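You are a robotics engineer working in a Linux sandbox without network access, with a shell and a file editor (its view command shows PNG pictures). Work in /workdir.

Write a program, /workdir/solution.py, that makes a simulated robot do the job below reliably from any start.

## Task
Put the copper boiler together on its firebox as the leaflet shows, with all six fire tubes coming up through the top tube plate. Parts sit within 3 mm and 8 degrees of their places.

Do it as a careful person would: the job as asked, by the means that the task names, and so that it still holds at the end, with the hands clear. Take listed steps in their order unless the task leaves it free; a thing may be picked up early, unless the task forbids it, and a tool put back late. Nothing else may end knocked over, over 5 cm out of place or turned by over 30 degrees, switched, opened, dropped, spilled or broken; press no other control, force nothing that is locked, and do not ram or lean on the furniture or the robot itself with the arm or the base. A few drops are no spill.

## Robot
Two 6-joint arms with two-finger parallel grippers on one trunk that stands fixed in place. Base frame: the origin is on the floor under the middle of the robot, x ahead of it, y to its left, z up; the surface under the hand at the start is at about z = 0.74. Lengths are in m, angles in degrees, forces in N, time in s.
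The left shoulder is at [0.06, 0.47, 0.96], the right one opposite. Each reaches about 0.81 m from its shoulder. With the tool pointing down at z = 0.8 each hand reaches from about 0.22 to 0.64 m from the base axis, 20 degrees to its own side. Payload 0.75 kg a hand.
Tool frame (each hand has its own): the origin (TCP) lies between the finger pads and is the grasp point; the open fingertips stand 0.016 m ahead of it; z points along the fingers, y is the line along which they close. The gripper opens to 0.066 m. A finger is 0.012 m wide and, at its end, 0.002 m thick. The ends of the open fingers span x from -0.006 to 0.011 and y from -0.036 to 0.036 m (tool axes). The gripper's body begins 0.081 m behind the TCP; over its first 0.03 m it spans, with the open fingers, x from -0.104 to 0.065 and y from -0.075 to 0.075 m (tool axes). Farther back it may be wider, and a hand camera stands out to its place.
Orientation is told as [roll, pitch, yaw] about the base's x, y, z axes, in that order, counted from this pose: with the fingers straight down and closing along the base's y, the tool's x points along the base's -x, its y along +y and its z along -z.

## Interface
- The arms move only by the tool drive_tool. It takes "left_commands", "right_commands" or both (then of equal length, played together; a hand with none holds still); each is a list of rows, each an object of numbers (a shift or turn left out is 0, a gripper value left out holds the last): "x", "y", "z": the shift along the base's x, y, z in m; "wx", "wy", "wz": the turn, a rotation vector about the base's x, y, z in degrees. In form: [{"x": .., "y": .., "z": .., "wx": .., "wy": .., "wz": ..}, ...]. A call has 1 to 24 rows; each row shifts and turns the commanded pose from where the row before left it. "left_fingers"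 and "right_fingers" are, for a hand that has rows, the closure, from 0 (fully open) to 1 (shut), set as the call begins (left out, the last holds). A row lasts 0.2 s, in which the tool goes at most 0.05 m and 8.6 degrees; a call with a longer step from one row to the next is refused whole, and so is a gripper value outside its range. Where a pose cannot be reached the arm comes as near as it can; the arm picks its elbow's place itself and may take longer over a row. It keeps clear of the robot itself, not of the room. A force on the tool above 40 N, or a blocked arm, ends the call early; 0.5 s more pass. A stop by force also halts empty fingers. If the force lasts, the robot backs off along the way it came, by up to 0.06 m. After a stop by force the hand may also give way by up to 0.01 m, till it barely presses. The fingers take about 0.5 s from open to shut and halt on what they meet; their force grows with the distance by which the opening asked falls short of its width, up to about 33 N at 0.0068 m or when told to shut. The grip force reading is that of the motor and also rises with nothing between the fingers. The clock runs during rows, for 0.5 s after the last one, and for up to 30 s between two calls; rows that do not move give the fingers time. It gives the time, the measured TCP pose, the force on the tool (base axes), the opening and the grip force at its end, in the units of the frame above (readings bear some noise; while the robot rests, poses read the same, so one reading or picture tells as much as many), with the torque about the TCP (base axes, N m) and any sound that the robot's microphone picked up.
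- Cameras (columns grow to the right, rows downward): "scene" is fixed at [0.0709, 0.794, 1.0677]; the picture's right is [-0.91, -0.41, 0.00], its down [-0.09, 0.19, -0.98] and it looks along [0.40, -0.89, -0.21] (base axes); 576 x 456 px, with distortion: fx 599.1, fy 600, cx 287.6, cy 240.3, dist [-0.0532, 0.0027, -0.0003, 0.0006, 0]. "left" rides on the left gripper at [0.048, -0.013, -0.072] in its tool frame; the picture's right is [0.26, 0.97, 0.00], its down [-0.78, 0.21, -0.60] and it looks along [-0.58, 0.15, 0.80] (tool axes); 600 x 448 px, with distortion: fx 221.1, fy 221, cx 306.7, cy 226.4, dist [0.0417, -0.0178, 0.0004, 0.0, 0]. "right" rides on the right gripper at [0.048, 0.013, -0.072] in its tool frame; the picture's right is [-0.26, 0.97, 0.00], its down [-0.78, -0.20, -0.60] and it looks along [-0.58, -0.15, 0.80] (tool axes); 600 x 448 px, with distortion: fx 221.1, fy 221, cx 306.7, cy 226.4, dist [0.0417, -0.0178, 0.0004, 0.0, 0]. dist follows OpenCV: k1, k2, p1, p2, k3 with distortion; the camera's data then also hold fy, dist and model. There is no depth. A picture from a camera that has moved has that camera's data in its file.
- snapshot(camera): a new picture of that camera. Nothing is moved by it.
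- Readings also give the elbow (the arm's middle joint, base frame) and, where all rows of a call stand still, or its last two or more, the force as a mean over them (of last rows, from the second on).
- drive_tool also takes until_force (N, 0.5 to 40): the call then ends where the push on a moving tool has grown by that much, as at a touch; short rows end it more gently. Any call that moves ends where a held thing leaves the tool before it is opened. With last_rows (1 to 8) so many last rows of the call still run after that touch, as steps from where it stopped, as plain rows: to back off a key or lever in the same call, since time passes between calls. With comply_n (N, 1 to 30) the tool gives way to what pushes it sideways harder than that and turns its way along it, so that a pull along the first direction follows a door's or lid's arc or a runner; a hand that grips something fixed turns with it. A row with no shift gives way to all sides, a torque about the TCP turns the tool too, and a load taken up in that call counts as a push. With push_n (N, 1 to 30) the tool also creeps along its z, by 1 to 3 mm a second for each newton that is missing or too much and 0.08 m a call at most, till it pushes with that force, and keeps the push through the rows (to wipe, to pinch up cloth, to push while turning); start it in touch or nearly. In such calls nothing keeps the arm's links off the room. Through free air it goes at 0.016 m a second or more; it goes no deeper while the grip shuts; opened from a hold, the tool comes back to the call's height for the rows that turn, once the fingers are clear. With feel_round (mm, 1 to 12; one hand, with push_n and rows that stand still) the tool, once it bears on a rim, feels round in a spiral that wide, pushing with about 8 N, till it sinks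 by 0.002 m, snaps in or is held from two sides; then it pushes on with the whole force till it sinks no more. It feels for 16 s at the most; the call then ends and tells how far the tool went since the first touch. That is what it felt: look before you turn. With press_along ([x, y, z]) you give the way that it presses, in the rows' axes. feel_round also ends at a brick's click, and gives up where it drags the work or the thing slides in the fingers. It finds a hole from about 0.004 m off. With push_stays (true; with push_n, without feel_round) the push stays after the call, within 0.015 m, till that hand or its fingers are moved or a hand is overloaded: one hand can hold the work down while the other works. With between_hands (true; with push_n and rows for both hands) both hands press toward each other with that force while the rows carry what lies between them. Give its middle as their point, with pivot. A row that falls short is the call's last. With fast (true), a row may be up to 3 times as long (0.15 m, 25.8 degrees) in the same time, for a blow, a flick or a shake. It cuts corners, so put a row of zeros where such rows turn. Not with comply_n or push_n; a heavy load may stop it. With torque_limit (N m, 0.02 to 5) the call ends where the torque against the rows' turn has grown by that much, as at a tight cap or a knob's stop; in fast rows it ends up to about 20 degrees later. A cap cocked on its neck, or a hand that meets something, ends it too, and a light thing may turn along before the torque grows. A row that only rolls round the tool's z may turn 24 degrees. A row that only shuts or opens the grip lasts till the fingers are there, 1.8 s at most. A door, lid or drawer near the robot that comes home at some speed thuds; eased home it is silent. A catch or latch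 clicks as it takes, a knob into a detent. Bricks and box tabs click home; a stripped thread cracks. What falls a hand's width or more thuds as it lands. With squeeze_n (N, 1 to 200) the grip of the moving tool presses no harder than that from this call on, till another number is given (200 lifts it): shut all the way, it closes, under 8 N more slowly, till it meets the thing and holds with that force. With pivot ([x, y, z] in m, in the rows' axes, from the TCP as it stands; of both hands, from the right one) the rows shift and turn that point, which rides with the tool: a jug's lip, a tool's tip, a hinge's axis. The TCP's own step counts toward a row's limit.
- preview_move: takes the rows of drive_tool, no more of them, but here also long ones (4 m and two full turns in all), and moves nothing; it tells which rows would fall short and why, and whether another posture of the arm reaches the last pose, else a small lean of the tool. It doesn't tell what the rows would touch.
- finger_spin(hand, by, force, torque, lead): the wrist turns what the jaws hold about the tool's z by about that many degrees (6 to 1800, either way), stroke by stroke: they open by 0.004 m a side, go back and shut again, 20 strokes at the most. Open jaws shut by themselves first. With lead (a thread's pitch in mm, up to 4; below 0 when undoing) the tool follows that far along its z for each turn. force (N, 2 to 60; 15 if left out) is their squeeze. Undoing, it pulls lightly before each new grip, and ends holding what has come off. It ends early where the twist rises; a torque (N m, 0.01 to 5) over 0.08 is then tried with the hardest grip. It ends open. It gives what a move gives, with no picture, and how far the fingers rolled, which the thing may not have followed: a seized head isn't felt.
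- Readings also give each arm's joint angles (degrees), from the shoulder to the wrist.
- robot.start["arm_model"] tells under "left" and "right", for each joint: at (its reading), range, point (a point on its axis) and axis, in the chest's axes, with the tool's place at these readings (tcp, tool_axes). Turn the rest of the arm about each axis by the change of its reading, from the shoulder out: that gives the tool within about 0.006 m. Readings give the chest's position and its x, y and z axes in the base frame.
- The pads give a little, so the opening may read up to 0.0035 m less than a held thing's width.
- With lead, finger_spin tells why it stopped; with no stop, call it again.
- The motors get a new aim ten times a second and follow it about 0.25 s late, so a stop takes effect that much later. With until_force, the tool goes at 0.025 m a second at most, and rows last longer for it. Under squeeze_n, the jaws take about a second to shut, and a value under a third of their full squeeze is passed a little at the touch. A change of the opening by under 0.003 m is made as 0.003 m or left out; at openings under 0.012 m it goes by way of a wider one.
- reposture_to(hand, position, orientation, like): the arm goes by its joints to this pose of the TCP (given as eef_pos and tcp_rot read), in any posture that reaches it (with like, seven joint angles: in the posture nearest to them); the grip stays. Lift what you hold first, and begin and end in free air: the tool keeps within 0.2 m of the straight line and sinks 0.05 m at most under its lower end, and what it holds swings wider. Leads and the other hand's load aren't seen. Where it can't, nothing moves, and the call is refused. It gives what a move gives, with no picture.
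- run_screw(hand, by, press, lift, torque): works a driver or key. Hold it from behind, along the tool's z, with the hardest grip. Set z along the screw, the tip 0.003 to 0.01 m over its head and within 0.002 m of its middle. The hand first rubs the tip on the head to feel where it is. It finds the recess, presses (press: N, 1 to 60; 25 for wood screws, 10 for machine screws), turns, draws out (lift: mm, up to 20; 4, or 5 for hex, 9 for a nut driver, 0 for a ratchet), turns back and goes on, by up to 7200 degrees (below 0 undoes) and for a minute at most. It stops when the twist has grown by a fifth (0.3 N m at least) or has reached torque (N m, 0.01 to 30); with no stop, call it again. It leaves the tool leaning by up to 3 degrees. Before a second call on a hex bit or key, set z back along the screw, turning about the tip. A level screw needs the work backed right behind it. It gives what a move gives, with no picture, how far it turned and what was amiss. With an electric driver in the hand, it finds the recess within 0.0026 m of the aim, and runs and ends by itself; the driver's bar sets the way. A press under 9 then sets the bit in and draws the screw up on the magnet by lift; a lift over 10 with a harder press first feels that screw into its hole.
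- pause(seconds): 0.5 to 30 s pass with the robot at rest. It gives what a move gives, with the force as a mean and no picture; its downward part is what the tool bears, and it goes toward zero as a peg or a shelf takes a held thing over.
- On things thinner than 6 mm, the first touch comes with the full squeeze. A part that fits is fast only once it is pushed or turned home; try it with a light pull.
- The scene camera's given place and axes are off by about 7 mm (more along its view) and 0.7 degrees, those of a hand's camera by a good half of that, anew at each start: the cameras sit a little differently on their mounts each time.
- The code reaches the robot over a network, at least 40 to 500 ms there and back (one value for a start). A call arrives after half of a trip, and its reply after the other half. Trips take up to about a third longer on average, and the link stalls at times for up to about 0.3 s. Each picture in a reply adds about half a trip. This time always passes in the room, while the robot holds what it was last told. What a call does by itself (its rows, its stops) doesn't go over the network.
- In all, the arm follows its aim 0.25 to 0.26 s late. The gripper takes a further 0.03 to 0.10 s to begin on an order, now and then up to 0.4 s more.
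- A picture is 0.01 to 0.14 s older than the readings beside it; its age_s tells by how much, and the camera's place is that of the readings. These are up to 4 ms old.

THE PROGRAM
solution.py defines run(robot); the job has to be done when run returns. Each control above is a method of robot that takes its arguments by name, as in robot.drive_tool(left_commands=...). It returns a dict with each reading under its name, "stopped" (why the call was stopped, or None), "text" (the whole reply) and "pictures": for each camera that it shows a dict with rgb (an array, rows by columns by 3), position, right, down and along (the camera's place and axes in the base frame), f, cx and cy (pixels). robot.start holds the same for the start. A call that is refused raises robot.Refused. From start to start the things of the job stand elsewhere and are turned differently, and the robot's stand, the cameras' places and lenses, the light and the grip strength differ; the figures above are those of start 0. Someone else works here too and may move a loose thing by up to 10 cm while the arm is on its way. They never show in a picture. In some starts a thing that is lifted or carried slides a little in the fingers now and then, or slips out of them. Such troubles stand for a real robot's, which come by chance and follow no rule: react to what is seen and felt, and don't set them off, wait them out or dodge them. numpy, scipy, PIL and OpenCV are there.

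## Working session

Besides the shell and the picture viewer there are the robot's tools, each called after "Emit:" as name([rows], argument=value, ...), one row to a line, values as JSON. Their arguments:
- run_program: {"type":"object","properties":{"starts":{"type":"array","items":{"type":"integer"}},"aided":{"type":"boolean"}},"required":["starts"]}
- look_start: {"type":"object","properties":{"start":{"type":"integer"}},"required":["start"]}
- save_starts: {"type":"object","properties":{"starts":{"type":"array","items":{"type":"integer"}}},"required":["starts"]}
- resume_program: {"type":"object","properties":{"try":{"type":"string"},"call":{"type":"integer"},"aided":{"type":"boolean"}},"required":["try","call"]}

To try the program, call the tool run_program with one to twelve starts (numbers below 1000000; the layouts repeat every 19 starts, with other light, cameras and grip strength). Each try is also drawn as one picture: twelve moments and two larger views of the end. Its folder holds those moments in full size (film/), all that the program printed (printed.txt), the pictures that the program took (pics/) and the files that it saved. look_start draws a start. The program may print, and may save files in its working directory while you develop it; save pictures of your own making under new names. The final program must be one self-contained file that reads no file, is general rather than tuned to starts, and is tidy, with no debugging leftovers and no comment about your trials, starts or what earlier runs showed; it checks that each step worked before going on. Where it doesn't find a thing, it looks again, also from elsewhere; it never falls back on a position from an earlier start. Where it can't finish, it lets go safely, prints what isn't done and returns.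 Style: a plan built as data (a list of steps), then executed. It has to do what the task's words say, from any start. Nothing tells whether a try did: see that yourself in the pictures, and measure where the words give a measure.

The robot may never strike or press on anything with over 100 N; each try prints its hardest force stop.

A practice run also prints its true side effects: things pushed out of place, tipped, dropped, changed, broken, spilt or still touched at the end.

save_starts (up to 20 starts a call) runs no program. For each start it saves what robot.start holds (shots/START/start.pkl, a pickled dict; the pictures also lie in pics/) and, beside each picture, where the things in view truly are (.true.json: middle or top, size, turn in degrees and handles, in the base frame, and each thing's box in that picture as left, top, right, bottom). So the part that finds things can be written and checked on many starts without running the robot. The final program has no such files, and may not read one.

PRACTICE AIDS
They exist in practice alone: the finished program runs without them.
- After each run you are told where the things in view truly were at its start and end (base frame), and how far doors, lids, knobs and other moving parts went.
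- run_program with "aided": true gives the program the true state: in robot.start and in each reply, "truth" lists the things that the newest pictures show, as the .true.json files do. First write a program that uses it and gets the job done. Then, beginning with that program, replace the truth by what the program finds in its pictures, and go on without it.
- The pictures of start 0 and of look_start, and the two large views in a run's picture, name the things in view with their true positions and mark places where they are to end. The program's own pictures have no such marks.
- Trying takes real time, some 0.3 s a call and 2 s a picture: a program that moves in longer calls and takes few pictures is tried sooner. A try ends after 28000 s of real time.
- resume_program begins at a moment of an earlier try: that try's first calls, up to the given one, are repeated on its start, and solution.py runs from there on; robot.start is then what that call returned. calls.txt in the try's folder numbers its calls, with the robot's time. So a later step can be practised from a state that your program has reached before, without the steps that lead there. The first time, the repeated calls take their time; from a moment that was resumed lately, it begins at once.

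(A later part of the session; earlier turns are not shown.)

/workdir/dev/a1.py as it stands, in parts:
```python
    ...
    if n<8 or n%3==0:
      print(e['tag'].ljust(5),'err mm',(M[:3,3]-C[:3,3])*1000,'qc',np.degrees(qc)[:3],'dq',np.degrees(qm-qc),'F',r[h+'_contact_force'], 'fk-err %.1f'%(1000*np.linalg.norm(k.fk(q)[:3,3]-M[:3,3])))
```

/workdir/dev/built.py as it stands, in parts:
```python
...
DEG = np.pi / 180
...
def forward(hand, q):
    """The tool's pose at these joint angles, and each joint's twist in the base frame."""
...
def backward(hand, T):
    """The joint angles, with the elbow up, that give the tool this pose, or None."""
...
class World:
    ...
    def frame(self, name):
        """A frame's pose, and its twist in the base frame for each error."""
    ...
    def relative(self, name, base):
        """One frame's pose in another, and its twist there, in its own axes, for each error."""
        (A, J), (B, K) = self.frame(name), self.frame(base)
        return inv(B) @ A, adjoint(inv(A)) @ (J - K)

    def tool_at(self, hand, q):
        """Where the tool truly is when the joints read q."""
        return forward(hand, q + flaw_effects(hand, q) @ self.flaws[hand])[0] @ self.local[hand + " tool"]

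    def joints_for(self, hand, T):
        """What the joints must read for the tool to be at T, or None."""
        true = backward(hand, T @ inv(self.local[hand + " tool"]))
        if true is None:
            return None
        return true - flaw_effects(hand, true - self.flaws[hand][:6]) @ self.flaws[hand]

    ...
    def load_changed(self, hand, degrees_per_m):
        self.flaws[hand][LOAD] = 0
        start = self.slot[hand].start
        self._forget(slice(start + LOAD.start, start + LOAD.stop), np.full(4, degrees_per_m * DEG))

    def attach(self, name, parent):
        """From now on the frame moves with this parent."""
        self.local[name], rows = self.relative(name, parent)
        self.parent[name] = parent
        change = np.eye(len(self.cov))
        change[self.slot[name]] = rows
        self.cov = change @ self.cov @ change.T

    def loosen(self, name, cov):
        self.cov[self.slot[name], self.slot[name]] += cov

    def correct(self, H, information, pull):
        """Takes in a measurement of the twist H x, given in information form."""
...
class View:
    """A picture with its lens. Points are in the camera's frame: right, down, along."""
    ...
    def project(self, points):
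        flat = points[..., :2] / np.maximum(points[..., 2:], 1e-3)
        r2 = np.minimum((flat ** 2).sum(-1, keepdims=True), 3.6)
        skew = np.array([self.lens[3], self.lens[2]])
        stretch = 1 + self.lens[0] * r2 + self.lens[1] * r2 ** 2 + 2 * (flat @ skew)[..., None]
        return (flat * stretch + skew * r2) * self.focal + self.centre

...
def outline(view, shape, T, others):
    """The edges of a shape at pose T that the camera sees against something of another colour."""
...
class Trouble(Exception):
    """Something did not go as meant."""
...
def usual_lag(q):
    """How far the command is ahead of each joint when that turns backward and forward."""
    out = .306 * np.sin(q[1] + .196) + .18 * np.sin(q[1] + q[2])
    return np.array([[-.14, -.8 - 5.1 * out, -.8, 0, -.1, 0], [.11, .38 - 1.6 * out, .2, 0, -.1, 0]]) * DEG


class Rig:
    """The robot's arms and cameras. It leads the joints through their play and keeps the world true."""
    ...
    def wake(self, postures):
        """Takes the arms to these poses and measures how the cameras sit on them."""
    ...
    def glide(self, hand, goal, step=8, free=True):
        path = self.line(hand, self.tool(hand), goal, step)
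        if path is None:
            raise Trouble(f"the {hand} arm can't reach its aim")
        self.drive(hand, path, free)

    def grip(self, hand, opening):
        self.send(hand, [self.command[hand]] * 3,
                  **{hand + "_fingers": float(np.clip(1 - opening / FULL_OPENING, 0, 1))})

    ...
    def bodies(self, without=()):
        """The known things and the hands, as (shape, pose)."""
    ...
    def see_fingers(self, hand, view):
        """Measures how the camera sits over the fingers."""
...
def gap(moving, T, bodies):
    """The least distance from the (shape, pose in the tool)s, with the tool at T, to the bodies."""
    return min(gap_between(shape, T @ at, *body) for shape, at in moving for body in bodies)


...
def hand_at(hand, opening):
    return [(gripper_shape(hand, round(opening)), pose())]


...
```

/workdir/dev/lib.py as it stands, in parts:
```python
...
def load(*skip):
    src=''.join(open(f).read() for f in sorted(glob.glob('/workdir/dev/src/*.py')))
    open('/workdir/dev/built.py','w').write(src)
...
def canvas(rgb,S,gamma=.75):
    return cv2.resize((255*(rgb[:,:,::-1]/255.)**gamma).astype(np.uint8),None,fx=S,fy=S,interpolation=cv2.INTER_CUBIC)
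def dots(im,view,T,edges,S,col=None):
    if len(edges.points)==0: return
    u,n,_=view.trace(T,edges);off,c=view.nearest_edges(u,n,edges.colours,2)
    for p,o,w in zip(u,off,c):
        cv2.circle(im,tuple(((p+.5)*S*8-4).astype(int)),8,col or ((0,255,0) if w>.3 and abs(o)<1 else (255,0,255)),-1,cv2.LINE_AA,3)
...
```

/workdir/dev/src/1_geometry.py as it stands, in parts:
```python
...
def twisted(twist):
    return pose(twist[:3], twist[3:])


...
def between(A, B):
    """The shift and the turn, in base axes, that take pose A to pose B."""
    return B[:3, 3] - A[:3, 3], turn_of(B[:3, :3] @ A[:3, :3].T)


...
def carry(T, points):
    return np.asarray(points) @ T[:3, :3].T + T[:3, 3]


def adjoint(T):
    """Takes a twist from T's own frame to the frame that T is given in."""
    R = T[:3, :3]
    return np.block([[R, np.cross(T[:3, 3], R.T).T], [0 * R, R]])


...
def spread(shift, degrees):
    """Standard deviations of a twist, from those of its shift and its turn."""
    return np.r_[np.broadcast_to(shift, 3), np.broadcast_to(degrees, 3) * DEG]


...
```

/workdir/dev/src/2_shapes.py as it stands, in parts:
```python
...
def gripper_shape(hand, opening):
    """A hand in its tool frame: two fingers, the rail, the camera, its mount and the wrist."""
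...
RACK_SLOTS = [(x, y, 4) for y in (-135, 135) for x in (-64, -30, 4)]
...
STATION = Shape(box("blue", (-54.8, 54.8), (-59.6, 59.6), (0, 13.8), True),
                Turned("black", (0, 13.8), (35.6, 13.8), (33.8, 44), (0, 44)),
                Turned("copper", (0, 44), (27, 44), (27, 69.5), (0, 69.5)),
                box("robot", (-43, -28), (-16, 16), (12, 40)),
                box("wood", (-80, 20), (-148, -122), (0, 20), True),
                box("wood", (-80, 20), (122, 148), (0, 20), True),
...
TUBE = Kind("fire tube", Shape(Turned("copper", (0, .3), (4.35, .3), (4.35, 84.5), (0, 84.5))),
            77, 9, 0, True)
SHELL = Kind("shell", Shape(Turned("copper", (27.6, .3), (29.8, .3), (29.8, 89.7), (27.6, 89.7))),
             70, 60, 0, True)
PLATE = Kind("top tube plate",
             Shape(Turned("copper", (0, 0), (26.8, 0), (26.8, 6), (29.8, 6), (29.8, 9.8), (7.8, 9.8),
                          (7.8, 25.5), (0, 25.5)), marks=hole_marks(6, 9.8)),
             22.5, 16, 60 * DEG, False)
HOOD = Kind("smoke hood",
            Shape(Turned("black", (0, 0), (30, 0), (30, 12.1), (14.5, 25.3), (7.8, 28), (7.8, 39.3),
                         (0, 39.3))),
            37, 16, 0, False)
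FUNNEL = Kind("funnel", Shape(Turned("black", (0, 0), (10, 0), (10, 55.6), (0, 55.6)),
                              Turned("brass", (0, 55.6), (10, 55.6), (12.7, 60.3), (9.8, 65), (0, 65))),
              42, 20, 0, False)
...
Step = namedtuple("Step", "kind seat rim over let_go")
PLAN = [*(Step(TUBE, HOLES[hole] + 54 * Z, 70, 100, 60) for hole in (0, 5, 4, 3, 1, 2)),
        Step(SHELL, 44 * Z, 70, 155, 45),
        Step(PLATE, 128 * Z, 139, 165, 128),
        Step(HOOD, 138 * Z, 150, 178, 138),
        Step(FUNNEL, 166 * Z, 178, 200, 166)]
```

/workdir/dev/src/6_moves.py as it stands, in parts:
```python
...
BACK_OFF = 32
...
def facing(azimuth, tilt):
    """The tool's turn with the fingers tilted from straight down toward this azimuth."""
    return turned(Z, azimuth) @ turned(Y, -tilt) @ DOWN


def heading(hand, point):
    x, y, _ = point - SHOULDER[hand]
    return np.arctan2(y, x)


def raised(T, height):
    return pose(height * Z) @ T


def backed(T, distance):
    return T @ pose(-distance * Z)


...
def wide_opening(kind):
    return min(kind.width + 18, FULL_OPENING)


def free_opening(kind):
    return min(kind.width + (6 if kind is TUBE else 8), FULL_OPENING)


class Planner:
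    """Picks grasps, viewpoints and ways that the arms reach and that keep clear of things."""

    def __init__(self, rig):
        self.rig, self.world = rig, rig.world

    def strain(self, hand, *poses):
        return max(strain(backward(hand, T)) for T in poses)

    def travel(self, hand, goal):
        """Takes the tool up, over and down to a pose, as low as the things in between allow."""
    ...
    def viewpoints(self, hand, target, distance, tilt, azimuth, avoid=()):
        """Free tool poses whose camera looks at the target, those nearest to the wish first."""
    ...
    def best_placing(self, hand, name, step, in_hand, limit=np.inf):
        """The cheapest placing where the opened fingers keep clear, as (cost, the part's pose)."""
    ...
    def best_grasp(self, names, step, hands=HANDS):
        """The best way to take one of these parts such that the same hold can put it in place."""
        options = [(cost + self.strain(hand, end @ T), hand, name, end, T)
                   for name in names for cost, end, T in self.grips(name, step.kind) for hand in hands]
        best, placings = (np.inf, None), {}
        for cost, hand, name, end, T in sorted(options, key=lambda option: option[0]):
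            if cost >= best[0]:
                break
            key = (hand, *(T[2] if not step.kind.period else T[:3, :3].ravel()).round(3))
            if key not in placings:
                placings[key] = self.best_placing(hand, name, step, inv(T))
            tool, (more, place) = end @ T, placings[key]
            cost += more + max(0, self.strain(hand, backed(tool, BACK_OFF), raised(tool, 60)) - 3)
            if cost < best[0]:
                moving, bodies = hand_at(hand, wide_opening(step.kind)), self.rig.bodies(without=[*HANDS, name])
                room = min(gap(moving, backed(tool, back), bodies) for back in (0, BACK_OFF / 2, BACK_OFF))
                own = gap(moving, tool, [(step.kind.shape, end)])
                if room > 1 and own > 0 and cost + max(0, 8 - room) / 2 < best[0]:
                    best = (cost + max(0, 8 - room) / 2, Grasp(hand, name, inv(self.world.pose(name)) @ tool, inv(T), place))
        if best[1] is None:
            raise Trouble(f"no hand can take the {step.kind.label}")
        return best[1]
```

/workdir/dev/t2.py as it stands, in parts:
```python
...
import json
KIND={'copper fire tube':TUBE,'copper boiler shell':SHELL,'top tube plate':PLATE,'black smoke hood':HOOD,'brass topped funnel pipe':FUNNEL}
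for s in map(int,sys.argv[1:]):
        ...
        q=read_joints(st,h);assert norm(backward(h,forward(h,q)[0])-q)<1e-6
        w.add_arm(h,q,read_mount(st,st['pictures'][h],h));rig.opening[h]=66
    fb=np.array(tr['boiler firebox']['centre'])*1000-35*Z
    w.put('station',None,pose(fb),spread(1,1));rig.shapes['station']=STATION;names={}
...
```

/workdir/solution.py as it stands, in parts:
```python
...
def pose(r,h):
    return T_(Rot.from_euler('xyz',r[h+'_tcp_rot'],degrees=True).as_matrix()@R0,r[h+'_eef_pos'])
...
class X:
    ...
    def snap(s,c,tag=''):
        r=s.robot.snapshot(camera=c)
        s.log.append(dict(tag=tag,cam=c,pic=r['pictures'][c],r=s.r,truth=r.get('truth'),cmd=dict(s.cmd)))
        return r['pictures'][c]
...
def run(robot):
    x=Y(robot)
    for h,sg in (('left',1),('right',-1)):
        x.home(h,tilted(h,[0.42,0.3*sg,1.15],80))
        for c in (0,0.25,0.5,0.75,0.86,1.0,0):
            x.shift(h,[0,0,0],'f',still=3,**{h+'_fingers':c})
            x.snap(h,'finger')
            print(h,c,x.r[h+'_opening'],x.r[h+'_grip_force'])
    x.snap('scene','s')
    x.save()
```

```bash
cd /workdir/dev/src
python3 - <<'EOF'
s=open('2_shapes.py').read()
s=s.replace("            77, 9, 0, True)","            79, 9, 0, True)").replace("54 * Z, 70, 100, 60) for hole in (0, 5, 4, 3, 1, 2)","54 * Z, 70, 100, 62) for hole in (0, 5, 4, 1, 2, 3)")
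open('2_shapes.py','w').write(s)
s=open('6_moves.py').read()
s=s.replace("""        options = [(cost + self.strain(hand, end @ T), hand, name, end, T)
""","""        middle = self.world.pose("station")[1, 3]
        options = [(cost + self.strain(hand, end @ T) + 2 * (SIDE[hand] * (end[1, 3] - middle) < 0),
                    hand, name, end, T)
""")
open('6_moves.py','w').write(s)
EOF
cat > 8_job.py <<'EOF'


# ---------------------------------------------------------------- the job

def about(point, shift, degrees):
    """The covariance of a body's twist when it shifts at, and turns about, this point or frame."""
    A = adjoint(point if np.ndim(point) == 2 else pose(point))
    return A @ np.diag(spread(shift, degrees) ** 2) @ A.T


class Job:
    """Carries out the plan."""

    def __init__(self, robot):
        self.rig = Rig(robot)
        self.world, self.planner = self.rig.world, Planner(self.rig)
        self.kinds = {}     # of all parts, by name
        self.done = {}      # the step that each fitted part did

    def log(self, *words):
        pass

    # ------------------------------------------------------------ looking

    def jolt(self, name):
        """The covariance of what may have happened to a part unnoticed."""
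        kind = self.kinds[name]
        spin = 4 * bool(kind.period)
        if name in self.rig.held.values():
            pads = inv(self.world.local[name]) @ pose(PAD)
            return about(pads, (2, .5, 2), (1, 8, 1)) + about(kind.grip * Z, (0, 0, 4), (0, 0, spin))
        return about(kind.shape.middle, (4, 4, 2), (3, 3, spin))

    def look(self, hand, *names):
        """Takes a picture and tells for each of these parts whether it is where it should be."""
        view = View(self.rig.picture(hand))
        self.rig.see("station", hand, view)
        return [self.rig.see(name, hand, view, self.jolt(name)) for name in names]

    def watch_from(self, hand, target, distance, tilt, azimuth, avoid=()):
        """Moves a free hand to where its camera sees the target."""
        for T in itertools.islice(self.planner.viewpoints(hand, target, distance, tilt, azimuth, avoid), 6):
            try:
                return self.planner.travel(hand, T)
            except Trouble:
                continue
        raise Trouble(f"the {hand} hand finds no place to look from")

    def park(self, hand):
        self.planner.travel(hand, PARKED[hand])

    def calibrate(self):
        """Looks at the firebox from several postures, which shows each arm's flaws."""
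        for hand in HANDS:
            for distance, tilt, turn in ((250, 10, 0), (200, 45, 20), (170, 20, -25)):
                target = carry(self.world.pose("station"), 50 * Z)
                self.watch_from(hand, target, distance, tilt * DEG, heading(hand, target) + turn * DEG,
                                self.other_hand(hand))
                view = View(self.rig.picture(hand))
                self.rig.see_fingers(hand, view)
                self.rig.see("station", hand, view)
            self.park(hand)

    def other_hand(self, hand):
        other = OTHER[hand]
        return [(gripper_shape(other, FULL_OPENING), self.rig.tool(other))]

    # ------------------------------------------------------------ taking a part

    def reach(self, hand, goal, tolerance=1.):
        for _ in range(4):
            if norm(between(self.rig.tool(hand), goal)[0]) < tolerance:
                return
            self.rig.glide(hand, goal)

    def take(self, grasp):
        rig, hand, name = self.rig, grasp.hand, grasp.name
        kind = self.kinds[name]

        def aim():
            return self.world.pose(name) @ grasp.tool

        rig.grip(hand, wide_opening(kind))
        self.planner.travel(hand, raised(backed(aim(), BACK_OFF), 40))
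        self.look(hand, name)
        rig.glide(hand, backed(aim(), BACK_OFF))
        if not self.look(hand, name)[0]:
            raise Trouble(f"the {kind.label} is not where it was")
        rig.glide(hand, backed(aim(), 12))
        self.look(hand, name)
        self.reach(hand, aim(), .8)
        self.log("at grasp", between(rig.tool(hand), aim())[0])
        rig.grip(hand, 0)
        self.log("opening", rig.opening[hand], rig.reply[hand + "_grip_force"])
        if abs(rig.opening[hand] - kind.width + 1) > 4:
            raise Trouble(f"the {kind.label} is not in the fingers")
        self.hold(hand, name)
        up = self.world.pose(name)[:3, 2] if self.world.pose(name)[2, 2] > .995 else Z
        rig.glide(hand, pose(30 * up) @ rig.tool(hand), 5)

    def hold(self, hand, name):
        """The pads centre a part between them and set its axis square to their closing."""
        world, kind = self.world, self.kinds[name]
        world.attach(name, hand + " tool")
        world.load_changed(hand, 1. if kind is SHELL else .3)
        self.rig.held[hand] = name
        pads = inv(world.local[name]) @ pose(PAD)
        world.loosen(name, about(pads, (.5, 2, .5), (2, 2, 2 * bool(kind.period))))
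        T, H = world.relative(name, hand + " tool")
        closing, point = T[1, :3], carry(inv(T), PAD)[2] * Z
        rows = np.array([np.r_[closing, np.cross(point, closing)] / .25,
                         np.r_[0, 0, 0, np.cross(Z, closing)] / (.7 * DEG)])
        misses = -np.array([carry(T, point)[1] / .25, closing[2] / (.7 * DEG)])
        world.correct(rows @ H, np.eye(2), misses)

    # ------------------------------------------------------------ fitting it

    def tool_for(self, hand, step, height):
        """The tool's pose that puts the held part upright over its seat, turned as little as can be."""
        in_hand, station = self.world.local[self.rig.held[hand]], self.world.pose("station")
        now = inv(station) @ self.rig.tool(hand) @ in_hand if self.turn is None else self.turn
        turn = np.arctan2(now[1, 0] - now[0, 1], now[0, 0] + now[1, 1])
        if step.kind.period:
            turn = step.kind.period * round(turn / step.kind.period)
        return station @ pose((*step.seat[:2], height), turn * Z) @ inv(in_hand)

    def foot(self, name, step):
        """The part's foot from its seat, sideways, and its height, in the kit's frame."""
        return self.world.relative(name, "station")[0][:3, 3] - step.seat * (1, 1, 0)

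    def stroke(self, hand, step, depth):
        """Aims with the wrist, which has no play, and dips the part in with the shoulder alone."""
        world, in_hand = self.world, self.world.local[self.rig.held[hand]]
        goal, weight = self.tool_for(hand, step, step.rim) @ in_hand, 1 / spread(.05, 1)
        q, used = world.joints[hand].copy(), [1, 3, 4, 5]
        for _ in range(4):
            part = world.tool_at(hand, q) @ in_hand
            rates = adjoint(pose(-part[:3, 3])) @ forward(hand, q)[1]
            miss = np.concatenate(between(part, goal))
            q[used] += np.linalg.lstsq(rates[:, used] * weight[:, None], miss * weight, rcond=None)[0]
        path = np.tile(q, (5, 1))
        path[:, 1] = np.r_[world.joints[hand][1],
                           np.linspace(world.joints[hand][1], q[1] - depth / rates[2, 1], 4)]
        self.rig.drive(hand, path, free=False)

    def fit(self, grasp, step):
        rig, hand, name = self.rig, grasp.hand, grasp.name
        watcher = OTHER[hand]
        self.look(hand, name)
        place = self.planner.best_placing(hand, name, step, self.world.local[name])[1]
        if place is None:
            raise Trouble(f"the {step.kind.label} can't be fitted as it is held")
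        self.turn = inv(self.world.pose("station")) @ place
        self.planner.travel(hand, self.tool_for(hand, step, step.over))
        self.world.loosen(name, self.jolt(name) / 16)
        self.log("over", self.look(watcher, name), self.look(hand, name), self.foot(name, step))
        for attempt in range(4):
            if attempt == 0 and step.over - step.rim > 40:
                self.reach(hand, self.tool_for(hand, step, step.over - 10), 1.5)
            rig.glide(hand, self.tool_for(hand, step, step.rim + 12), 6)
            rig.glide(hand, self.tool_for(hand, step, step.rim + 5), 4)
            self.log("hover", self.foot(name, step), self.look(watcher, name), self.look(hand, name), self.foot(name, step))
            self.reach(hand, self.tool_for(hand, step, step.rim + 5), 2)
            self.stroke(hand, step, 6)
            self.log("stroke", self.foot(name, step), rig.reply[hand + "_contact_force"])
            self.world.loosen(name, self.jolt(name) / 16)
            self.log("seen", self.look(watcher, name), self.look(hand, name), self.foot(name, step))
            if self.foot(name, step)[2] < step.rim - 2.5:
                break
            rig.glide(hand, raised(rig.tool(hand), 10), free=False)
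        else:
            raise Trouble(f"the {step.kind.label} does not go in")
        rig.glide(hand, self.tool_for(hand, step, step.let_go - 1), 3, free=False)
        self.log("deep", self.foot(name, step), rig.reply[hand + "_contact_force"])
        self.let_go(hand, step)

    def let_go(self, hand, step):
        rig, name = self.rig, self.rig.held[hand]
        rig.grip(hand, free_opening(step.kind))
        self.world.attach(name, "station")
        self.world.load_changed(hand, 0)
        rig.held[hand] = None
        T = self.world.local[name]
        turn = np.arctan2(T[1, 0] - T[0, 1], T[0, 0] + T[1, 1])
        self.world.put(name, "station", pose(step.seat, turn * Z), spread((.5, .5, 3), (1, 1, 2 * bool(step.kind.period))))
        rig.glide(hand, raised(rig.tool(hand), 40), 5)
        self.log("placed", self.look(OTHER[hand], name), self.look(hand, name), self.foot(name, step))
        self.done[name] = step

    def do(self, step):
        names = [name for name, kind in self.kinds.items() if kind is step.kind and name not in self.done]
        grasp = self.planner.best_grasp(names, step)
        hand, watcher = grasp.hand, OTHER[grasp.hand]
        at_seat = grasp.place @ inv(grasp.in_hand)
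        self.log("STEP", grasp.name, hand, np.arccos(-at_seat[2, 2]) / DEG)
        tool = self.world.pose(grasp.name) @ grasp.tool
        shape = gripper_shape(hand, wide_opening(step.kind))
        avoid = [(shape, T) for T in (tool, raised(tool, 70), at_seat, raised(at_seat, step.over - step.let_go))]
        target = carry(self.world.pose("station"), (*step.seat[:2], step.rim + 15))
        sideways = np.arctan2(at_seat[1, 2], at_seat[0, 2]) - SIDE[watcher] * np.pi / 2
        self.watch_from(watcher, target, 180, 35 * DEG, sideways, avoid + self.other_hand(watcher))
        rig_open = self.rig.opening[watcher] < 60
        if rig_open:
            self.rig.grip(watcher, FULL_OPENING)
        self.take(grasp)
        self.fit(grasp, step)

    def run(self):
        self.rig.wake(PARKED)
        self.find_all()
        for step in PLAN:
            self.do(step)
        for hand in HANDS:
            self.park(hand)


PARKED = {hand: pose((300, 230 * SIDE[hand] - 30, 1010)) @ facing(-SIDE[hand] * 45 * DEG, 20 * DEG)
          for hand in HANDS}


def run(robot):
    Job(robot).run()
EOF
cd ..
cat > harness.py <<'EOF'


# ================= DEV HARNESS =================
import pickle, copy, traceback, time
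np.set_printoptions(precision=1, suppress=True, linewidth=200, sign=' ', floatmode='fixed')
REC = dict(looks=[], moves=[], calls=[], lines=[])
TRUE = {'copper fire tube': TUBE, 'copper boiler shell': SHELL, 'top tube plate': PLATE, 'black smoke hood': HOOD, 'brass topped funnel pipe': FUNNEL}
class Spy:
    def __init__(s, robot): s.r = robot; s.start = robot.start; s.Refused = robot.Refused; s.truth = {}; s.n = 0
    def __getattr__(s, k):
        def f(**a):
            r = getattr(s.r, k)(**a); s.n += 1
            if r.get('truth'): s.truth = r['truth']
            if k != 'snapshot':
                REC['calls'].append((s.n, k, a, {x: y for x, y in r.items() if x != 'pictures'}))
                for l in r['text'].split('\n'):
                    if any(w in l for w in ('reach', 'stop', 'sound', 'short', 'heard', 'left the', 'clear of')): say('!!', l[:200])
            return r
        return f
def say(*a):
    t = '[%d] ' % SPY.n + ' '.join(('%.1f' % x if isinstance(x, float) else str(x)) for x in a); REC['lines'].append(t)
    if LOUD: print(t)
Job.log = lambda s, *a: say(*a)
_pic = Rig.picture
def picture(s, hand):
    p = _pic(s, hand)
    REC['looks'].append(dict(n=SPY.n, hand=hand, pic={**p, 'rgb': cv2.imencode('.png', p['rgb'])[1]}, world=copy.deepcopy(s.world.__dict__), opening=dict(s.opening), held=dict(s.held), names=list(s.shapes), truth=SPY.truth, seen=[]))
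    return p
Rig.picture = picture
_cmp = Rig.compare
def compare(s, name, hand, view, doubt=0):
    m = _cmp(s, name, hand, view, doubt); T = s.world.relative(name, hand + ' camera')[0]
    REC['looks'][-1]['seen'].append((name, m and round(float(m.quality), 2), m and m.count, T @ twisted(m.twist) if m else T, np.ndim(doubt) > 0))
    return m
Rig.compare = compare
_drive = Rig.drive
def drive(s, hand, path, free=True):
    e = dict(n=SPY.n, hand=hand, q0=s.world.joints[hand].copy(), path=np.array(path), lag=s.lag[hand].copy(), free=free, held=s.held[hand]); REC['moves'].append(e)
    _drive(s, hand, path, free); e['q1'] = s.world.joints[hand].copy()
Rig.drive = drive
def aided_find(s):
    w = s.world; tr = {}
    for t in list(s.rig.robot.start['truth']) + list(SPY.truth): tr[t['name']] = t
    fb = np.array(tr['boiler firebox']['centre']) * 1000 - 35 * Z
    w.put('station', None, pose(fb), spread((1, 1, 1), (.1, .1, .1))); s.rig.shapes['station'] = STATION
    for h in HANDS:
        v = View(s.rig.picture(h)); say('fingers', s.rig.see_fingers(h, v), s.rig.see('station', h, v))
    for i, p in enumerate(RACK_SLOTS):
        n = 'tube%d' % i; w.put(n, 'station', pose(p), spread((.4, .4, .4), (.7, .7, 0))); s.rig.shapes[n] = TUBE.shape; s.kinds[n] = TUBE
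    for n, k in TRUE.items():
        if k is not TUBE:
            t = tr[n]; m = n.split()[-1]
            w.put(m, None, pose(np.array(t['centre']) * 1000, Z * t['yaw'] * DEG + Z * 30 * DEG * 0) @ pose(-k.shape.middle), spread(2, (3, 3, 20 * bool(k.period)))); s.rig.shapes[m] = k.shape; s.kinds[m] = k
    s.calibrate()
def run(robot):
    global SPY
    SPY = Spy(robot); t0 = time.time(); job = Job(SPY)
    try:
        MAIN(job)
    except Exception:
        LOUD or print('\n'.join(REC['lines'][-6:])); print(traceback.format_exc()[-700:])
    finally:
        REC['world'] = job.world.__dict__; print('calls', SPY.n, 'pics', len(REC['looks']), 'time', job.rig.reply.get('time'), 'real %.0f' % (time.time() - t0))
        pickle.dump(REC, open('rec.pkl', 'wb')); open('lines.txt', 'w').write('\n'.join(REC['lines']) + '\n')
LOUD = False
MAIN = Job.run
EOF
cat > x1.py <<'EOF'
Job.find_all = aided_find
EOF
cat > mk.sh <<'EOF'
#!/bin/bash
# mk.sh            -> final build ; mk.sh dev [extra.py] -> with harness
cd /workdir/dev
if [ "$1" = dev ]; then cat src/*.py harness.py $2 > ../solution.py; else cat src/*.py > ../solution.py; fi
python3 -m py_compile ../solution.py
EOF
chmod +x mk.sh; ./mk.sh dev x1.py; python3 t2.py 0 8
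```

```text
0 [485.00 -33.00] Rt0 a30 q3=61 q5=50 | Rt2 a20 q3=48 q5=68 | Rt1 a30 q3=73 q5=45 | Lt3 a30 q3=53 q5=53 | Lt5 a30 q3=55 q5=53 | Lt4 a30 q3=47 q5=57 | Lll a40 q3=56 q5=46 | Rte a30 q3=66 q5=51 | Rod a30 q3=64 q5=53 | Lpe a40 q3=54 q5=48 2.0s
8 [ 485.00 -133.00] Rt2 a30 q3=84 q5=40 | Rt1 a20 q3=74 q5=58 | Rt0 a30 q3=93 q5=37 | Lt3 a50 q3=45 q5=34 | Rt4 a30 q3=92 q5=38 | Rt5 a30 q3=95 q5=37 | Lll a60 q3=39 q5=37 | Rte a30 q3=89 q5=40 | Rod a30 q3=86 q5=44 | Rpe a30 q3=82 q5=49 2.2s
```

Emit:
run_program(starts=[4], aided=true)

```text
start 4: the program ran to its end; ended at 537 s after 291 calls; force stops 0; side effects: boiler shell is still touched; picture: runs/007_start4/film.png
truly, at the start (base frame, m): copper fire tube middle [0.371, 0.052, 0.795], turned -90.0 degrees; copper fire tube middle [0.371, -0.218, 0.795], turned -90.0 degrees; copper fire tube middle [0.405, 0.052, 0.795], turned -90.0 degrees; copper fire tube middle [0.405, -0.218, 0.795], turned -90.0 degrees; copper fire tube middle [0.439, 0.052, 0.795], turned -90.0 degrees; copper fire tube middle [0.439, -0.218, 0.795], turned -90.0 degrees; copper boiler shell middle [0.503, 0.209, 0.794], turned 94.0 degrees; top tube plate middle [0.343, -0.395, 0.762], turned -39.0 degrees; black smoke hood middle [0.464, -0.382, 0.769], turned 165.0 degrees; brass topped funnel pipe middle [0.395, 0.177, 0.781], turned 70.0 degrees; boiler firebox middle [0.435, -0.083, 0.784], turned -90.0 degrees; boiler kit board middle [0.385, -0.083, 0.754], turned -90.0 degrees; boiler leaflet middle [0.648, -0.134, 0.873], turned -90.0 degrees
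truly, at the end (base frame, m): copper fire tube middle [0.435, -0.064, 0.845], turned 31.0 degrees; copper fire tube middle [0.435, -0.102, 0.845], turned 77.0 degrees; copper fire tube middle [0.419, -0.074, 0.845], turned 180.0 degrees; copper fire tube middle [0.451, -0.092, 0.845], turned 137.0 degrees; copper fire tube middle [0.419, -0.092, 0.845], turned -72.0 degrees; copper fire tube middle [0.451, -0.074, 0.845], turned 121.0 degrees; copper boiler shell middle [0.502, 0.209, 0.816], turned 94.0 degrees; top tube plate middle [0.343, -0.395, 0.762], turned -39.0 degrees; black smoke hood middle [0.464, -0.382, 0.769], turned 165.0 degrees; brass topped funnel pipe middle [0.395, 0.177, 0.781], turned 70.0 degrees; boiler firebox middle [0.435, -0.083, 0.784], turned -90.0 degrees; boiler kit board middle [0.385, -0.083, 0.754], turned -90.0 degrees; boiler leaflet middle [0.648, -0.134, 0.873], turned -90.0 degrees
[271] seen [None] [np.True_] [ 0.1 -0.0 65.7]
[272] deep [ 0.7 -1.0 59.4] [4.2, -5.8, -0.7]
[276] placed [np.True_] [np.True_] [  0.4   0.4  54.0]
[276] STEP shell left 39.9
[288] at grasp [ 0.4  0.1  0.3]
[289] opening 59.5 33.5
Traceback (most recent call last):
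  File "solution.py", line 1263, in run
    MAIN(job)
    ~~~~^^^^^
  File "solution.py", line 1194, in run
    self.do(step)
    ~~~~~~~^^^^^^
  File "solution.py", line 1188, in do
    self.fit(grasp, step)
    ~~~~~~~~^^^^^^^^^^^^^
  File "solution.py", line 1136, in fit
    self.planner.travel(hand, self.tool_for(hand, step, step.over))
    ~~~~~~~~~~~~~~~~~~~^^^^^^^^^^^^^^^^^^^^^^^^^^^^^^^^^^^^^^^^^^^^
  File "solution.py", line 907, in travel
    raise Trouble(f"the {hand} hand has no free way")
<run_path>.Trouble: the left hand has no free way

calls 291 pics 106 time 536.8 real 289
```

```bash
cd /workdir/runs/007_start4; cat lines.txt | sed 's/np.True_/T/g; s/np.False_/F/g'; du -sh .; ls
```

```text
[6] fingers True True
[7] fingers True True
[25] STEP tube2 right 29.9
[38] at grasp [-1.4  0.7 -1.6]
[39] opening 7.7 32.9
[45] over [T] [T] [-2.8 -1.8 95.9]
[49] hover [-3.5 -2.1 70.9] [T] [T] [-3.0 -2.6 70.9]
[53] stroke [-0.2 -0.3 66.5] [0.8, 0.7, -1.6]
[55] seen [T] [T] [-0.3 -0.3 66.5]
[56] deep [-0.2 -0.1 60.7] [0.9, 0.7, -0.4]
[60] placed [T] [T] [-0.1 -0.1 54.1]
[60] STEP tube1 right 19.9
[73] at grasp [-0.2  0.7 -0.4]
[74] opening 7.7 32.9
[80] over [T] [T] [-0.1 -2.0 96.8]
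[84] hover [-0.3  1.7 74.3] [T] [T] [-0.2  1.8 74.3]
[85] stroke [  0.3   0.8  67.4] [4.0, 4.1, -0.3]
[87] seen [T] [T] [-0.1  0.1 67.0]
[88] deep [-0.1  0.2 61.5] [-0.8, -1.0, -1.6]
[92] placed [T] [T] [-0.1  0.1 54.0]
[92] STEP tube0 right 29.9
[105] at grasp [-1.2 -1.5 -1.3]
[106] opening 7.7 32.9
[112] over [T] [T] [-2.1 -3.4 95.9]
[116] hover [  0.6   1.4  75.2] [T] [T] [  1.1   1.4  75.1]
[117] stroke [  0.6   0.1  68.8] [-2.6, -2.0, -0.3]
[119] seen [T] [None] [ 0.3 -0.2 68.6]
[124] hover [-1.6 -2.3 75.2] [T] [T] [-1.5 -2.2 75.2]
[126] stroke [-0.1 -0.5 64.7] [0.8, 1.5, -2.0]
[128] seen [T] [None] [-0.3 -0.5 64.6]
[129] deep [  0.6   0.5  62.7] [2.3, 2.3, 0.8]
[133] placed [T] [None] [-0.1 -0.1 53.9]
[133] STEP tube3 left 30.0
[148] at grasp [-0.6 -0.5 -0.2]
[149] opening 7.5 33.1
[157] over [T] [T] [-1.3 -0.4 97.4]
[161] hover [ 0.6 -0.3 76.7] [None] [T] [ 1.6 -1.0 77.0]
[163] stroke [-0.3  0.8 64.5] [-3.3, 4.9, -2.9]
[165] seen [None] [None] [-0.4  0.6 64.4]
[166] deep [ 0.0 -0.1 60.7] [2.9, -4.5, 0.5]
[170] placed [None] [None] [-0.0 -0.0 54.0]
[170] STEP tube4 left 30.0
[181] at grasp [-0.3 -0.1  0.2]
[182] opening 7.5 33.5
[187] over [T] [T] [-0.4  2.1 99.6]
[191] hover [  0.1   0.3  75.1] [T] [None] [  0.0   0.2  75.0]
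[192] stroke [ 0.3 -0.3 68.1] [1.0, -1.2, 1.2]
[194] seen [T] [None] [ 0.5 -0.2 68.0]
[199] hover [ 0.8 -1.2 80.0] [T] [None] [ 1.0 -1.1 80.4]
[204] stroke [ 0.2 -0.5 68.9] [1.0, -1.7, 0.3]
[206] seen [T] [None] [-0.2 -0.3 68.8]
[211] hover [-1.6  2.6 72.4] [T] [None] [-0.9  1.5 74.0]
[212] stroke [-0.6  0.4 67.0] [-2.6, 3.1, -2.2]
[214] seen [T] [None] [-0.1  0.9 66.6]
[215] deep [  0.0   0.4  60.4] [3.3, -5.3, 0.6]
[219] placed [T] [None] [  0.0   0.0  52.9]
[219] STEP tube5 left 30.0
[233] at grasp [-0.4 -0.3 -0.3]
[234] opening 7.7 33.2
[242] over [T] [T] [-0.6 -0.0 96.7]
[246] hover [  0.5   0.0  77.0] [T] [T] [ 0.4 -0.2 75.9]
[247] stroke [-0.5  0.5 67.8] [-2.4, 5.3, -1.9]
[249] seen [T] [T] [-0.5  0.8 67.9]
[254] hover [-0.9  1.4 72.8] [T] [T] [-0.7  1.1 72.8]
[257] stroke [ 1.4 -1.2 69.7] [3.8, -4.5, 2.6]
[259] seen [T] [T] [ 1.3 -1.2 69.8]
[264] hover [ 1.5 -2.5 77.9] [None] [T] [ 1.5 -2.5 77.9]
[269] stroke [ 0.1 -0.3 65.6] [1.7, -2.5, 0.1]
[271] seen [None] [T] [ 0.1 -0.0 65.7]
[272] deep [ 0.7 -1.0 59.4] [4.2, -5.8, -0.7]
[276] placed [T] [T] [  0.4   0.4  54.0]
[276] STEP shell left 39.9
[288] at grasp [ 0.4  0.1  0.3]
[289] opening 59.5 33.5
94M	.
calls.txt
film
film.png
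lines.txt
pics
printed.txt
rec.pkl
solution.py
```

View /workdir/runs/007_start4/film.png

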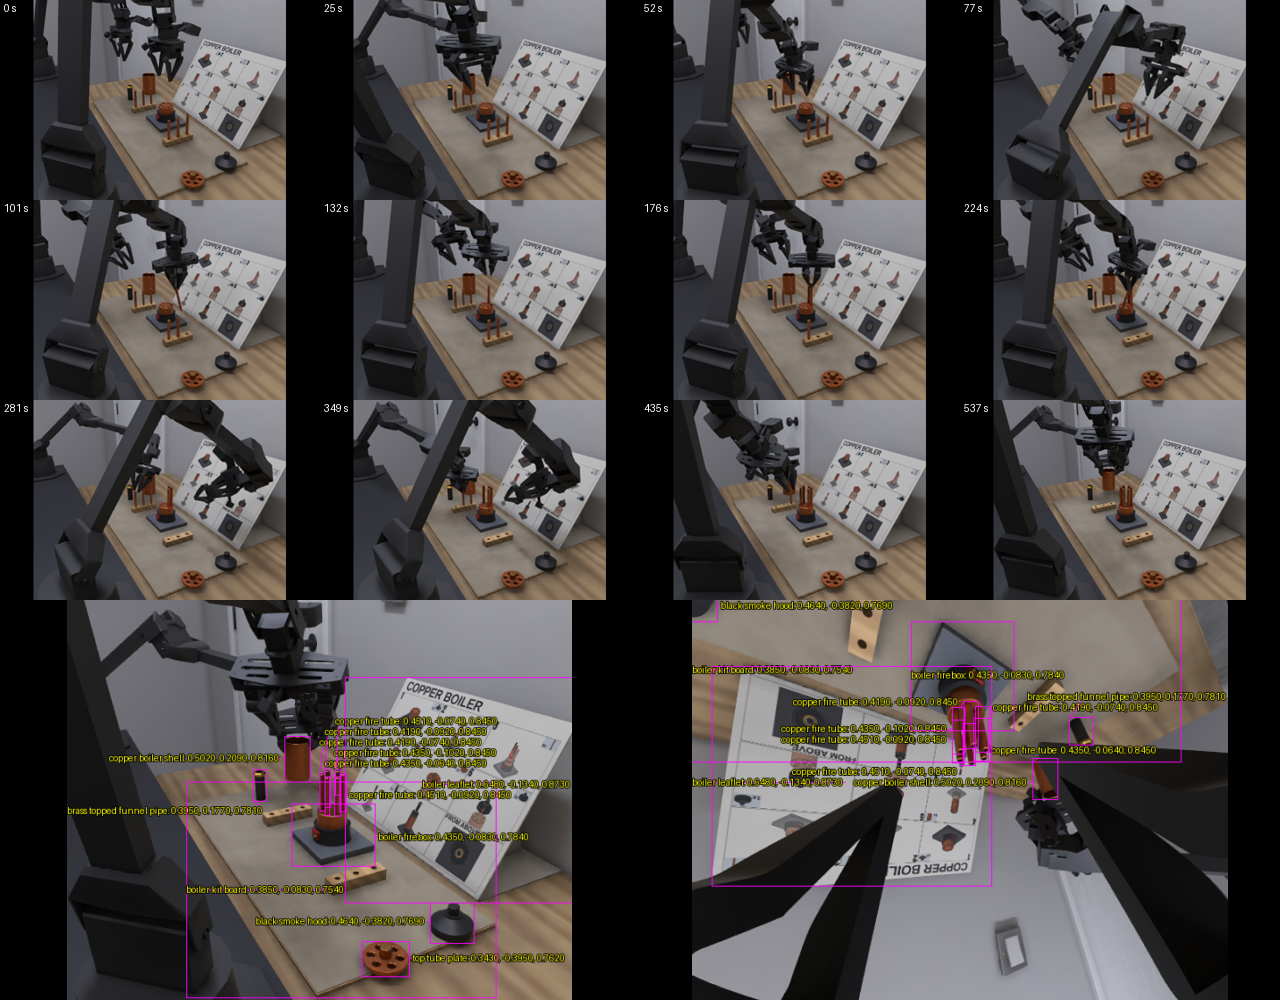

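```bash
cd /workdir/dev; df -h /workdir | tail -1; cat >> lib.py <<'EOF'
import copy
def kind_of(n): return TUBE if n.startswith('tube') or n.startswith('fire') else {'shell':SHELL,'plate':PLATE,'hood':HOOD,'pipe':FUNNEL,'funnel':FUNNEL}.get(n.split()[-1] if not n[-1].isdigit() else n.split()[-2])
def rec(run):
    d=glob.glob('/workdir/runs/%s*'%run);assert len(d)==1,d
    return pickle.load(open(d[0]+'/rec.pkl','rb'))
def rig_at(L):
    class R: start={}
    rig=Rig(R);rig.world.__dict__.update(copy.deepcopy(L['world']));rig.opening=dict(L['opening']);rig.held=dict(L['held'])
    rig.shapes={n:STATION if n=='station' else kind_of(n).shape for n in L['names']}
    return rig
def pic_of(L): return {**L['pic'],'rgb':cv2.imdecode(L['pic']['rgb'],1)}
def show(L,S=3,size=420,pad=14,names=None,full=False):
    rig=rig_at(L);p=pic_of(L);v=View(p);im=canvas(p['rgb'],S);U=[];txt=[]
    last={s[0]:s for s in L['seen']}
    for n,s in last.items():
        if s[1] is None or n not in rig.shapes: continue
        C=inv(rig.world.pose(L['hand']+' camera'))
        if 'station' in last: C=last['station'][3]@inv(rig.world.pose('station'))
        oth=[(sh,C@at) for sh,at in rig.bodies(without=[n,L['hand']])]+[(gripper_shape(L['hand'],round(rig.opening[L['hand']])),inv(rig.world.local[L['hand']+' camera']))]
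        e=outline(v,rig.shapes[n],s[3],oth);dots(im,v,s[3],e,S);txt.append('%s %.2f/%d'%(n[:7],s[1],s[2]))
        if n!='station' or len(last)==1: U.append(v.project(carry(s[3],rig.shapes[n].cloud if n!='station' else [[0,0,0],[0,0,120]])))
    if U and not full:
        U=np.clip(np.vstack(U),0,(600,448));c=(U.min(0)+U.max(0))/2;r=int(max(60,(U.max(0)-U.min(0)).max()/2+pad)*S)
        im=cv2.getRectSubPix(im,(2*r,2*r),tuple(map(float,c*S)))
    im=cv2.resize(im,(size,size*im.shape[0]//im.shape[1]),interpolation=cv2.INTER_AREA)
    im=cv2.copyMakeBorder(im,0,(size*3//4 if full else size)-im.shape[0],0,0,0)
    for i,t in enumerate(['%d %s'%(L['n'],L['hand'])]+txt): cv2.putText(im,t,(3,14+14*i),0,.45,(0,255,255),1,cv2.LINE_AA)
    return im
def sheet(ims,cols,name='a'):
    ims=ims+[ims[0]*0]*(-len(ims)%cols);cv2.imwrite('/workdir/v/%s.png'%name,np.vstack([np.hstack(ims[i:i+cols]) for i in range(0,len(ims),cols)]))
EOF
cat > sh.py <<'EOF'
from lib import *
R=rec(sys.argv[1]);a=sys.argv[2:];full='full' in a;ns=[int(x) for x in a if x!='full']
sheet([show(min(R['looks'],key=lambda L:abs(L['n']-n)),size=600 if full else 340,full=full) for n in ns],2 if full else 4)
EOF
python3 sh.py 007 36 44 45 48 49 118 123 186 187 190 245 246
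cat > t3.py <<'EOF'
from lib import *
R=rec('007');L=R['looks'][-1];rig=rig_at(L);P=Planner(rig);w=rig.world;step=PLAN[6]
c,place=P.best_placing('left','shell',step,w.local['shell']);T=raised(place@inv(w.local['shell']),step.over-step.let_go)
mv=hand_at('left',60)+[(SHELL.shape,w.local['shell'])];B=rig.bodies(without=['left','shell'])
print(w.joints_for('left',T)/DEG,backward('left',T)/DEG,w.joints['left']/DEG,[round(gap(mv,T,[b])) for b in B],[round(gap(mv,rig.tool('left'),[b])) for b in B])
print({k:v/DEG for k,v in w.flaws.items()})
print([ (L['n'],[s[1] for s in L['seen'] if s[0]=='station']) for L in R['looks'] if L['seen'] and (L['seen'][0][1] or 0)<.8])
for m in R['moves'][:75]:
    if 'q1' in m and m['hand']=='right':
        p=np.vstack([m['q0'],m['path']]);d=(p[-1]-p[0])/DEG;way=np.sign(p[-1]-p[-2])*(abs(p[-1]-p[-2])>.004*DEG);lag=usual_lag(p[-1])+m['lag'];cmd=p[-1]+lag.mean(0)+way*(lag[1]-lag[0])/2
        print(m['n'],len(p)-1,'F' if m['free'] else 'c',' | '.join('%6.2f %5.2f %5.2f'%(d[j],(p[-1]-m['q1'])[j]/DEG,(cmd-m['q1'])[j]/DEG) for j in (0,1,2,4)))
EOF
python3 t3.py
```

```text
/dev/vda        252G  1.9G   80G   3% /
[57.73 40.25 52.35 -9.27 49.11 17.37] [ 58.41  40.57  52.09 -11.07  48.70  17.46] [ 42.37  55.91  48.77 -31.52  98.38 123.31] [86, 17, 18, 17, 17, 19, 18, 292, 262, 194, 137, 31] [82, 95, 83, 66, 61, 74, 90, 425, 387, 46, 22, 157]
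{'left': array([ 0.68, -0.14,  0.83, -1.74, -0.23,  0.08, -1.18, -0.24,  1.31, -0.14, -2.43, -2.62, -1.32,  0.00,  0.00,  0.00,  0.00]), 'right': array([ 1.22,  0.50,  0.54, -2.68, -0.15,  1.61, -0.89, -1.14,  1.16,  0.29, -2.91, -1.94, -0.91,  0.00,  0.00,  0.00,  0.00])}
[(283, [None]), (285, [None]), (287, [None]), (291, [None])]
16 22 F   5.54 -0.12 -0.01 |  37.92 -0.04 -0.19 | -41.80 -0.02 -0.82 |  12.40  0.03 -0.07
19 19 F -17.69  0.02 -0.16 |  -5.33 -0.03 -2.23 |  34.00  0.15  0.34 | -34.97 -0.18 -0.26
21 20 F  22.69  0.18  0.20 |  10.43 -0.16 -0.36 | -24.23  0.13 -0.64 |  14.93  0.11 -0.11
23 23 F -11.56 -0.13 -0.24 | -44.91 -0.03 -1.57 |  32.50 -0.15  0.20 |   7.70  0.04 -0.10
27 42 F -10.53  0.02 -0.19 |  69.35  0.25 -0.25 | -76.55  0.05 -0.67 |  56.34  0.15  0.04
30 6 F  -0.15 -0.11 -0.31 |   3.26  0.66  0.35 |   2.23 -1.17 -0.93 |  -4.74  0.46  0.48
32 3 F   0.12 -0.09  0.01 |  -1.17 -0.02 -2.91 |   5.65  0.41 -0.15 |  -4.57 -0.14  0.24
34 2 F   0.09  0.09  0.11 |  -0.63  0.25 -2.64 |   3.58  0.01 -0.22 |  -2.69  0.04  0.31
35 1 F   0.09  0.09  0.19 |   0.25 -0.24  0.07 |   0.01 -0.17 -0.39 |   0.04  0.06  0.36
36 1 F   0.09 -0.10  0.07 |  -0.24 -0.03 -2.79 |  -0.17 -0.03 -0.93 |   0.06 -0.05  0.30
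37 1 F  -0.10  0.15 -0.14 |  -0.03  0.31 -2.47 |  -0.03 -0.13 -1.05 |  -0.05  0.26  0.57
39 7 F  -0.02 -0.00 -0.02 |  -2.07  0.03 -2.50 |  -1.97 -0.26 -1.29 |   4.03  0.04  0.56
41 24 F  15.24 -0.01  0.12 | -24.19 -0.65 -2.68 |  29.28  0.68  0.19 | -63.04 -1.03 -0.48
45 4 F   0.01 -0.09 -0.11 |  -0.42 -0.06 -2.58 |   4.49  0.07  0.13 |  -6.82  0.16 -0.09
46 3 F  -0.08 -0.06 -0.23 |   0.50 -0.18 -0.03 |   0.60 -0.25 -0.13 |  -0.91 -0.38 -0.50
49 1 F  -0.02  0.10 -0.12 |  -0.16  0.13 -2.50 |  -0.27  0.16 -0.93 |  -0.36  0.20 -0.22
50 1 F   0.10  0.02  0.16 |   0.14 -0.26 -0.21 |   0.14  0.09  0.05 |   0.22 -0.24 -0.51
51 1 F   0.02 -0.00  0.15 |  -0.25 -0.04 -2.64 |   0.08  0.08  0.11 |  -0.23  0.06 -0.40
52 5 c   0.00 -0.03 -0.02 |   1.18  0.24  0.07 |   0.00 -0.01 -0.42 |  -0.17  0.15 -0.26
55 3 c  -0.01 -0.05 -0.04 |   0.08 -0.04 -0.21 |   1.31  0.05  0.14 |  -2.08 -0.07 -0.48
57 9 F  -0.00 -0.15 -0.14 |  -3.05  0.01 -2.60 |  -3.29  0.22 -0.69 |   6.37  0.20 -0.21
62 19 F -12.58 -0.09 -0.22 |  10.30  0.41  0.17 | -14.46 -0.61 -1.35 |  53.95  0.80  0.55
65 6 F  -0.27  0.03 -0.18 |   3.72  0.04  0.12 |   1.75 -0.47 -0.49 |  -4.50 -0.08  0.31
67 3 F   0.27  0.10  0.23 |   0.26 -0.23 -0.11 |   2.96  0.22 -0.18 |  -3.77 -0.17  0.16
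69 2 F   0.24 -0.30 -0.09 |  -0.01 -0.22 -0.28 |   2.16 -0.05 -0.27 |  -2.41  0.09  0.28
70 1 F  -0.31 -0.01 -0.25 |  -0.22  0.23 -2.62 |  -0.04  0.19 -1.13 |   0.09  0.28  0.55
71 1 F  -0.01  0.11 -0.14 |   0.23  0.08 -0.09 |   0.19  0.02 -0.19 |   0.28 -0.21  0.28
72 1 F   0.11  0.12  0.11 |   0.08  0.08 -0.03 |   0.02 -0.07 -0.26 |  -0.21 -0.01  0.31
74 7 F  -0.02 -0.03 -0.05 |  -2.53  0.47 -2.13 |  -1.72 -0.18 -1.36 |   4.25  0.14  0.45
76 14 F   8.67  0.05  0.14 |  -6.32 -0.42 -2.55 |  -2.15  0.28 -1.04 | -28.63 -0.51 -0.09
80 4 F   0.01  0.00  0.00 |  -0.10 -0.02 -1.25 |   3.42 -0.04 -0.25 |  -4.64 -0.50 -0.49
81 3 F   0.00 -0.06 -0.06 |   0.43 -0.14 -0.13 |   0.60  0.06 -0.19 |  -1.58  0.19 -0.20
84 5 c   0.00 -0.01 -0.01 |   1.08  0.33  0.22 |   0.00 -0.02 -0.67 |  -0.03  0.33  0.09
87 4 c  -0.23 -0.05 -0.17 |  -0.20  0.15 -2.35 |   1.77 -0.18 -0.38 |  -2.24  0.21 -0.03
89 9 F  -0.00 -0.18 -0.18 |  -2.49  0.07 -2.41 |  -3.86  0.07 -1.02 |   6.31  0.21 -0.03
94 19 F   1.98 -0.04  0.09 |  10.00  0.38  0.25 |  -7.91 -0.30 -1.34 |  46.04  0.40  0.33
97 6 F  -0.04 -0.03 -0.16 |   3.88  0.06  0.22 |   1.69 -0.48 -0.75 |  -4.59  0.25  0.49
99 3 F  -0.32  0.05 -0.10 |  -0.24  0.14 -2.34 |   3.64  0.48 -0.17 |  -3.50 -0.42  0.02
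101 3 F  -0.14  0.14  0.03 |   0.09 -0.08  0.18 |   2.78 -0.09 -0.36 |  -2.62  0.19  0.30
102 1 F   0.14 -0.09  0.05 |  -0.08  0.03 -2.35 |  -0.09  0.10 -1.21 |   0.19  0.16  0.42
103 1 F  -0.09 -0.07 -0.10 |   0.03 -0.04  0.17 |   0.10 -0.15 -0.46 |   0.16 -0.03  0.35
104 1 F  -0.07 -0.04 -0.12 |  -0.04  0.04 -2.33 |  -0.15  0.33 -0.94 |  -0.03 -0.02  0.34
106 7 F   0.00  0.02 -0.02 |  -2.63  0.08 -2.24 |  -1.49 -0.15 -1.16 |   4.11  0.20  0.54
108 20 F   0.90 -0.05 -0.02 | -18.53 -0.57 -2.43 |  17.14  0.31 -0.07 | -56.59 -0.84 -0.34
112 4 F   0.07 -0.12 -0.12 |   0.47 -0.50 -0.33 |   2.90  0.38  0.25 |  -5.33 -0.34 -0.51
113 2 F  -0.12 -0.01 -0.18 |   0.10 -0.20 -0.43 |   0.93  0.35  0.53 |  -1.49 -0.10 -0.54
116 5 c   0.00  0.03 -0.11 |   1.20  0.48  0.08 |   0.00  0.01 -0.17 |   0.08  0.18 -0.34
119 2 c  -0.00  0.12 -0.02 |  -0.86 -0.15 -2.69 |  -0.75  0.11 -0.71 |   1.64  0.33 -0.19
120 2 F   0.17  0.18  0.07 |  -0.93 -0.19 -2.71 |   0.91  0.02  0.48 |  -0.46  0.27 -0.25
121 2 F   0.18  0.06  0.10 |   0.41  0.31 -0.14 |   0.58 -0.33  0.15 |  -0.89 -0.23 -0.53
124 1 F   0.09  0.10  0.18 |   0.33  0.12 -0.08 |  -0.40  0.09 -0.82 |  -0.12  0.00 -0.49
125 5 c   0.00 -0.05 -0.01 |   1.42  0.02 -0.09 |   0.00  0.00 -0.30 |  -0.24  0.25 -0.23
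128 3 c   0.02 -0.09  0.07 |  -0.06  0.20 -2.36 |   1.20 -0.06  0.18 |  -1.94  0.18 -0.31
130 9 F   0.00 -0.05 -0.00 |  -3.35 -0.03 -2.55 |  -3.24  0.26 -0.58 |   6.63  0.47 -0.02
133 23 F -36.45  0.09  0.01 |  18.55  0.02 -0.20 |  -9.87 -0.17 -0.80 |  45.59  0.44  0.33
```

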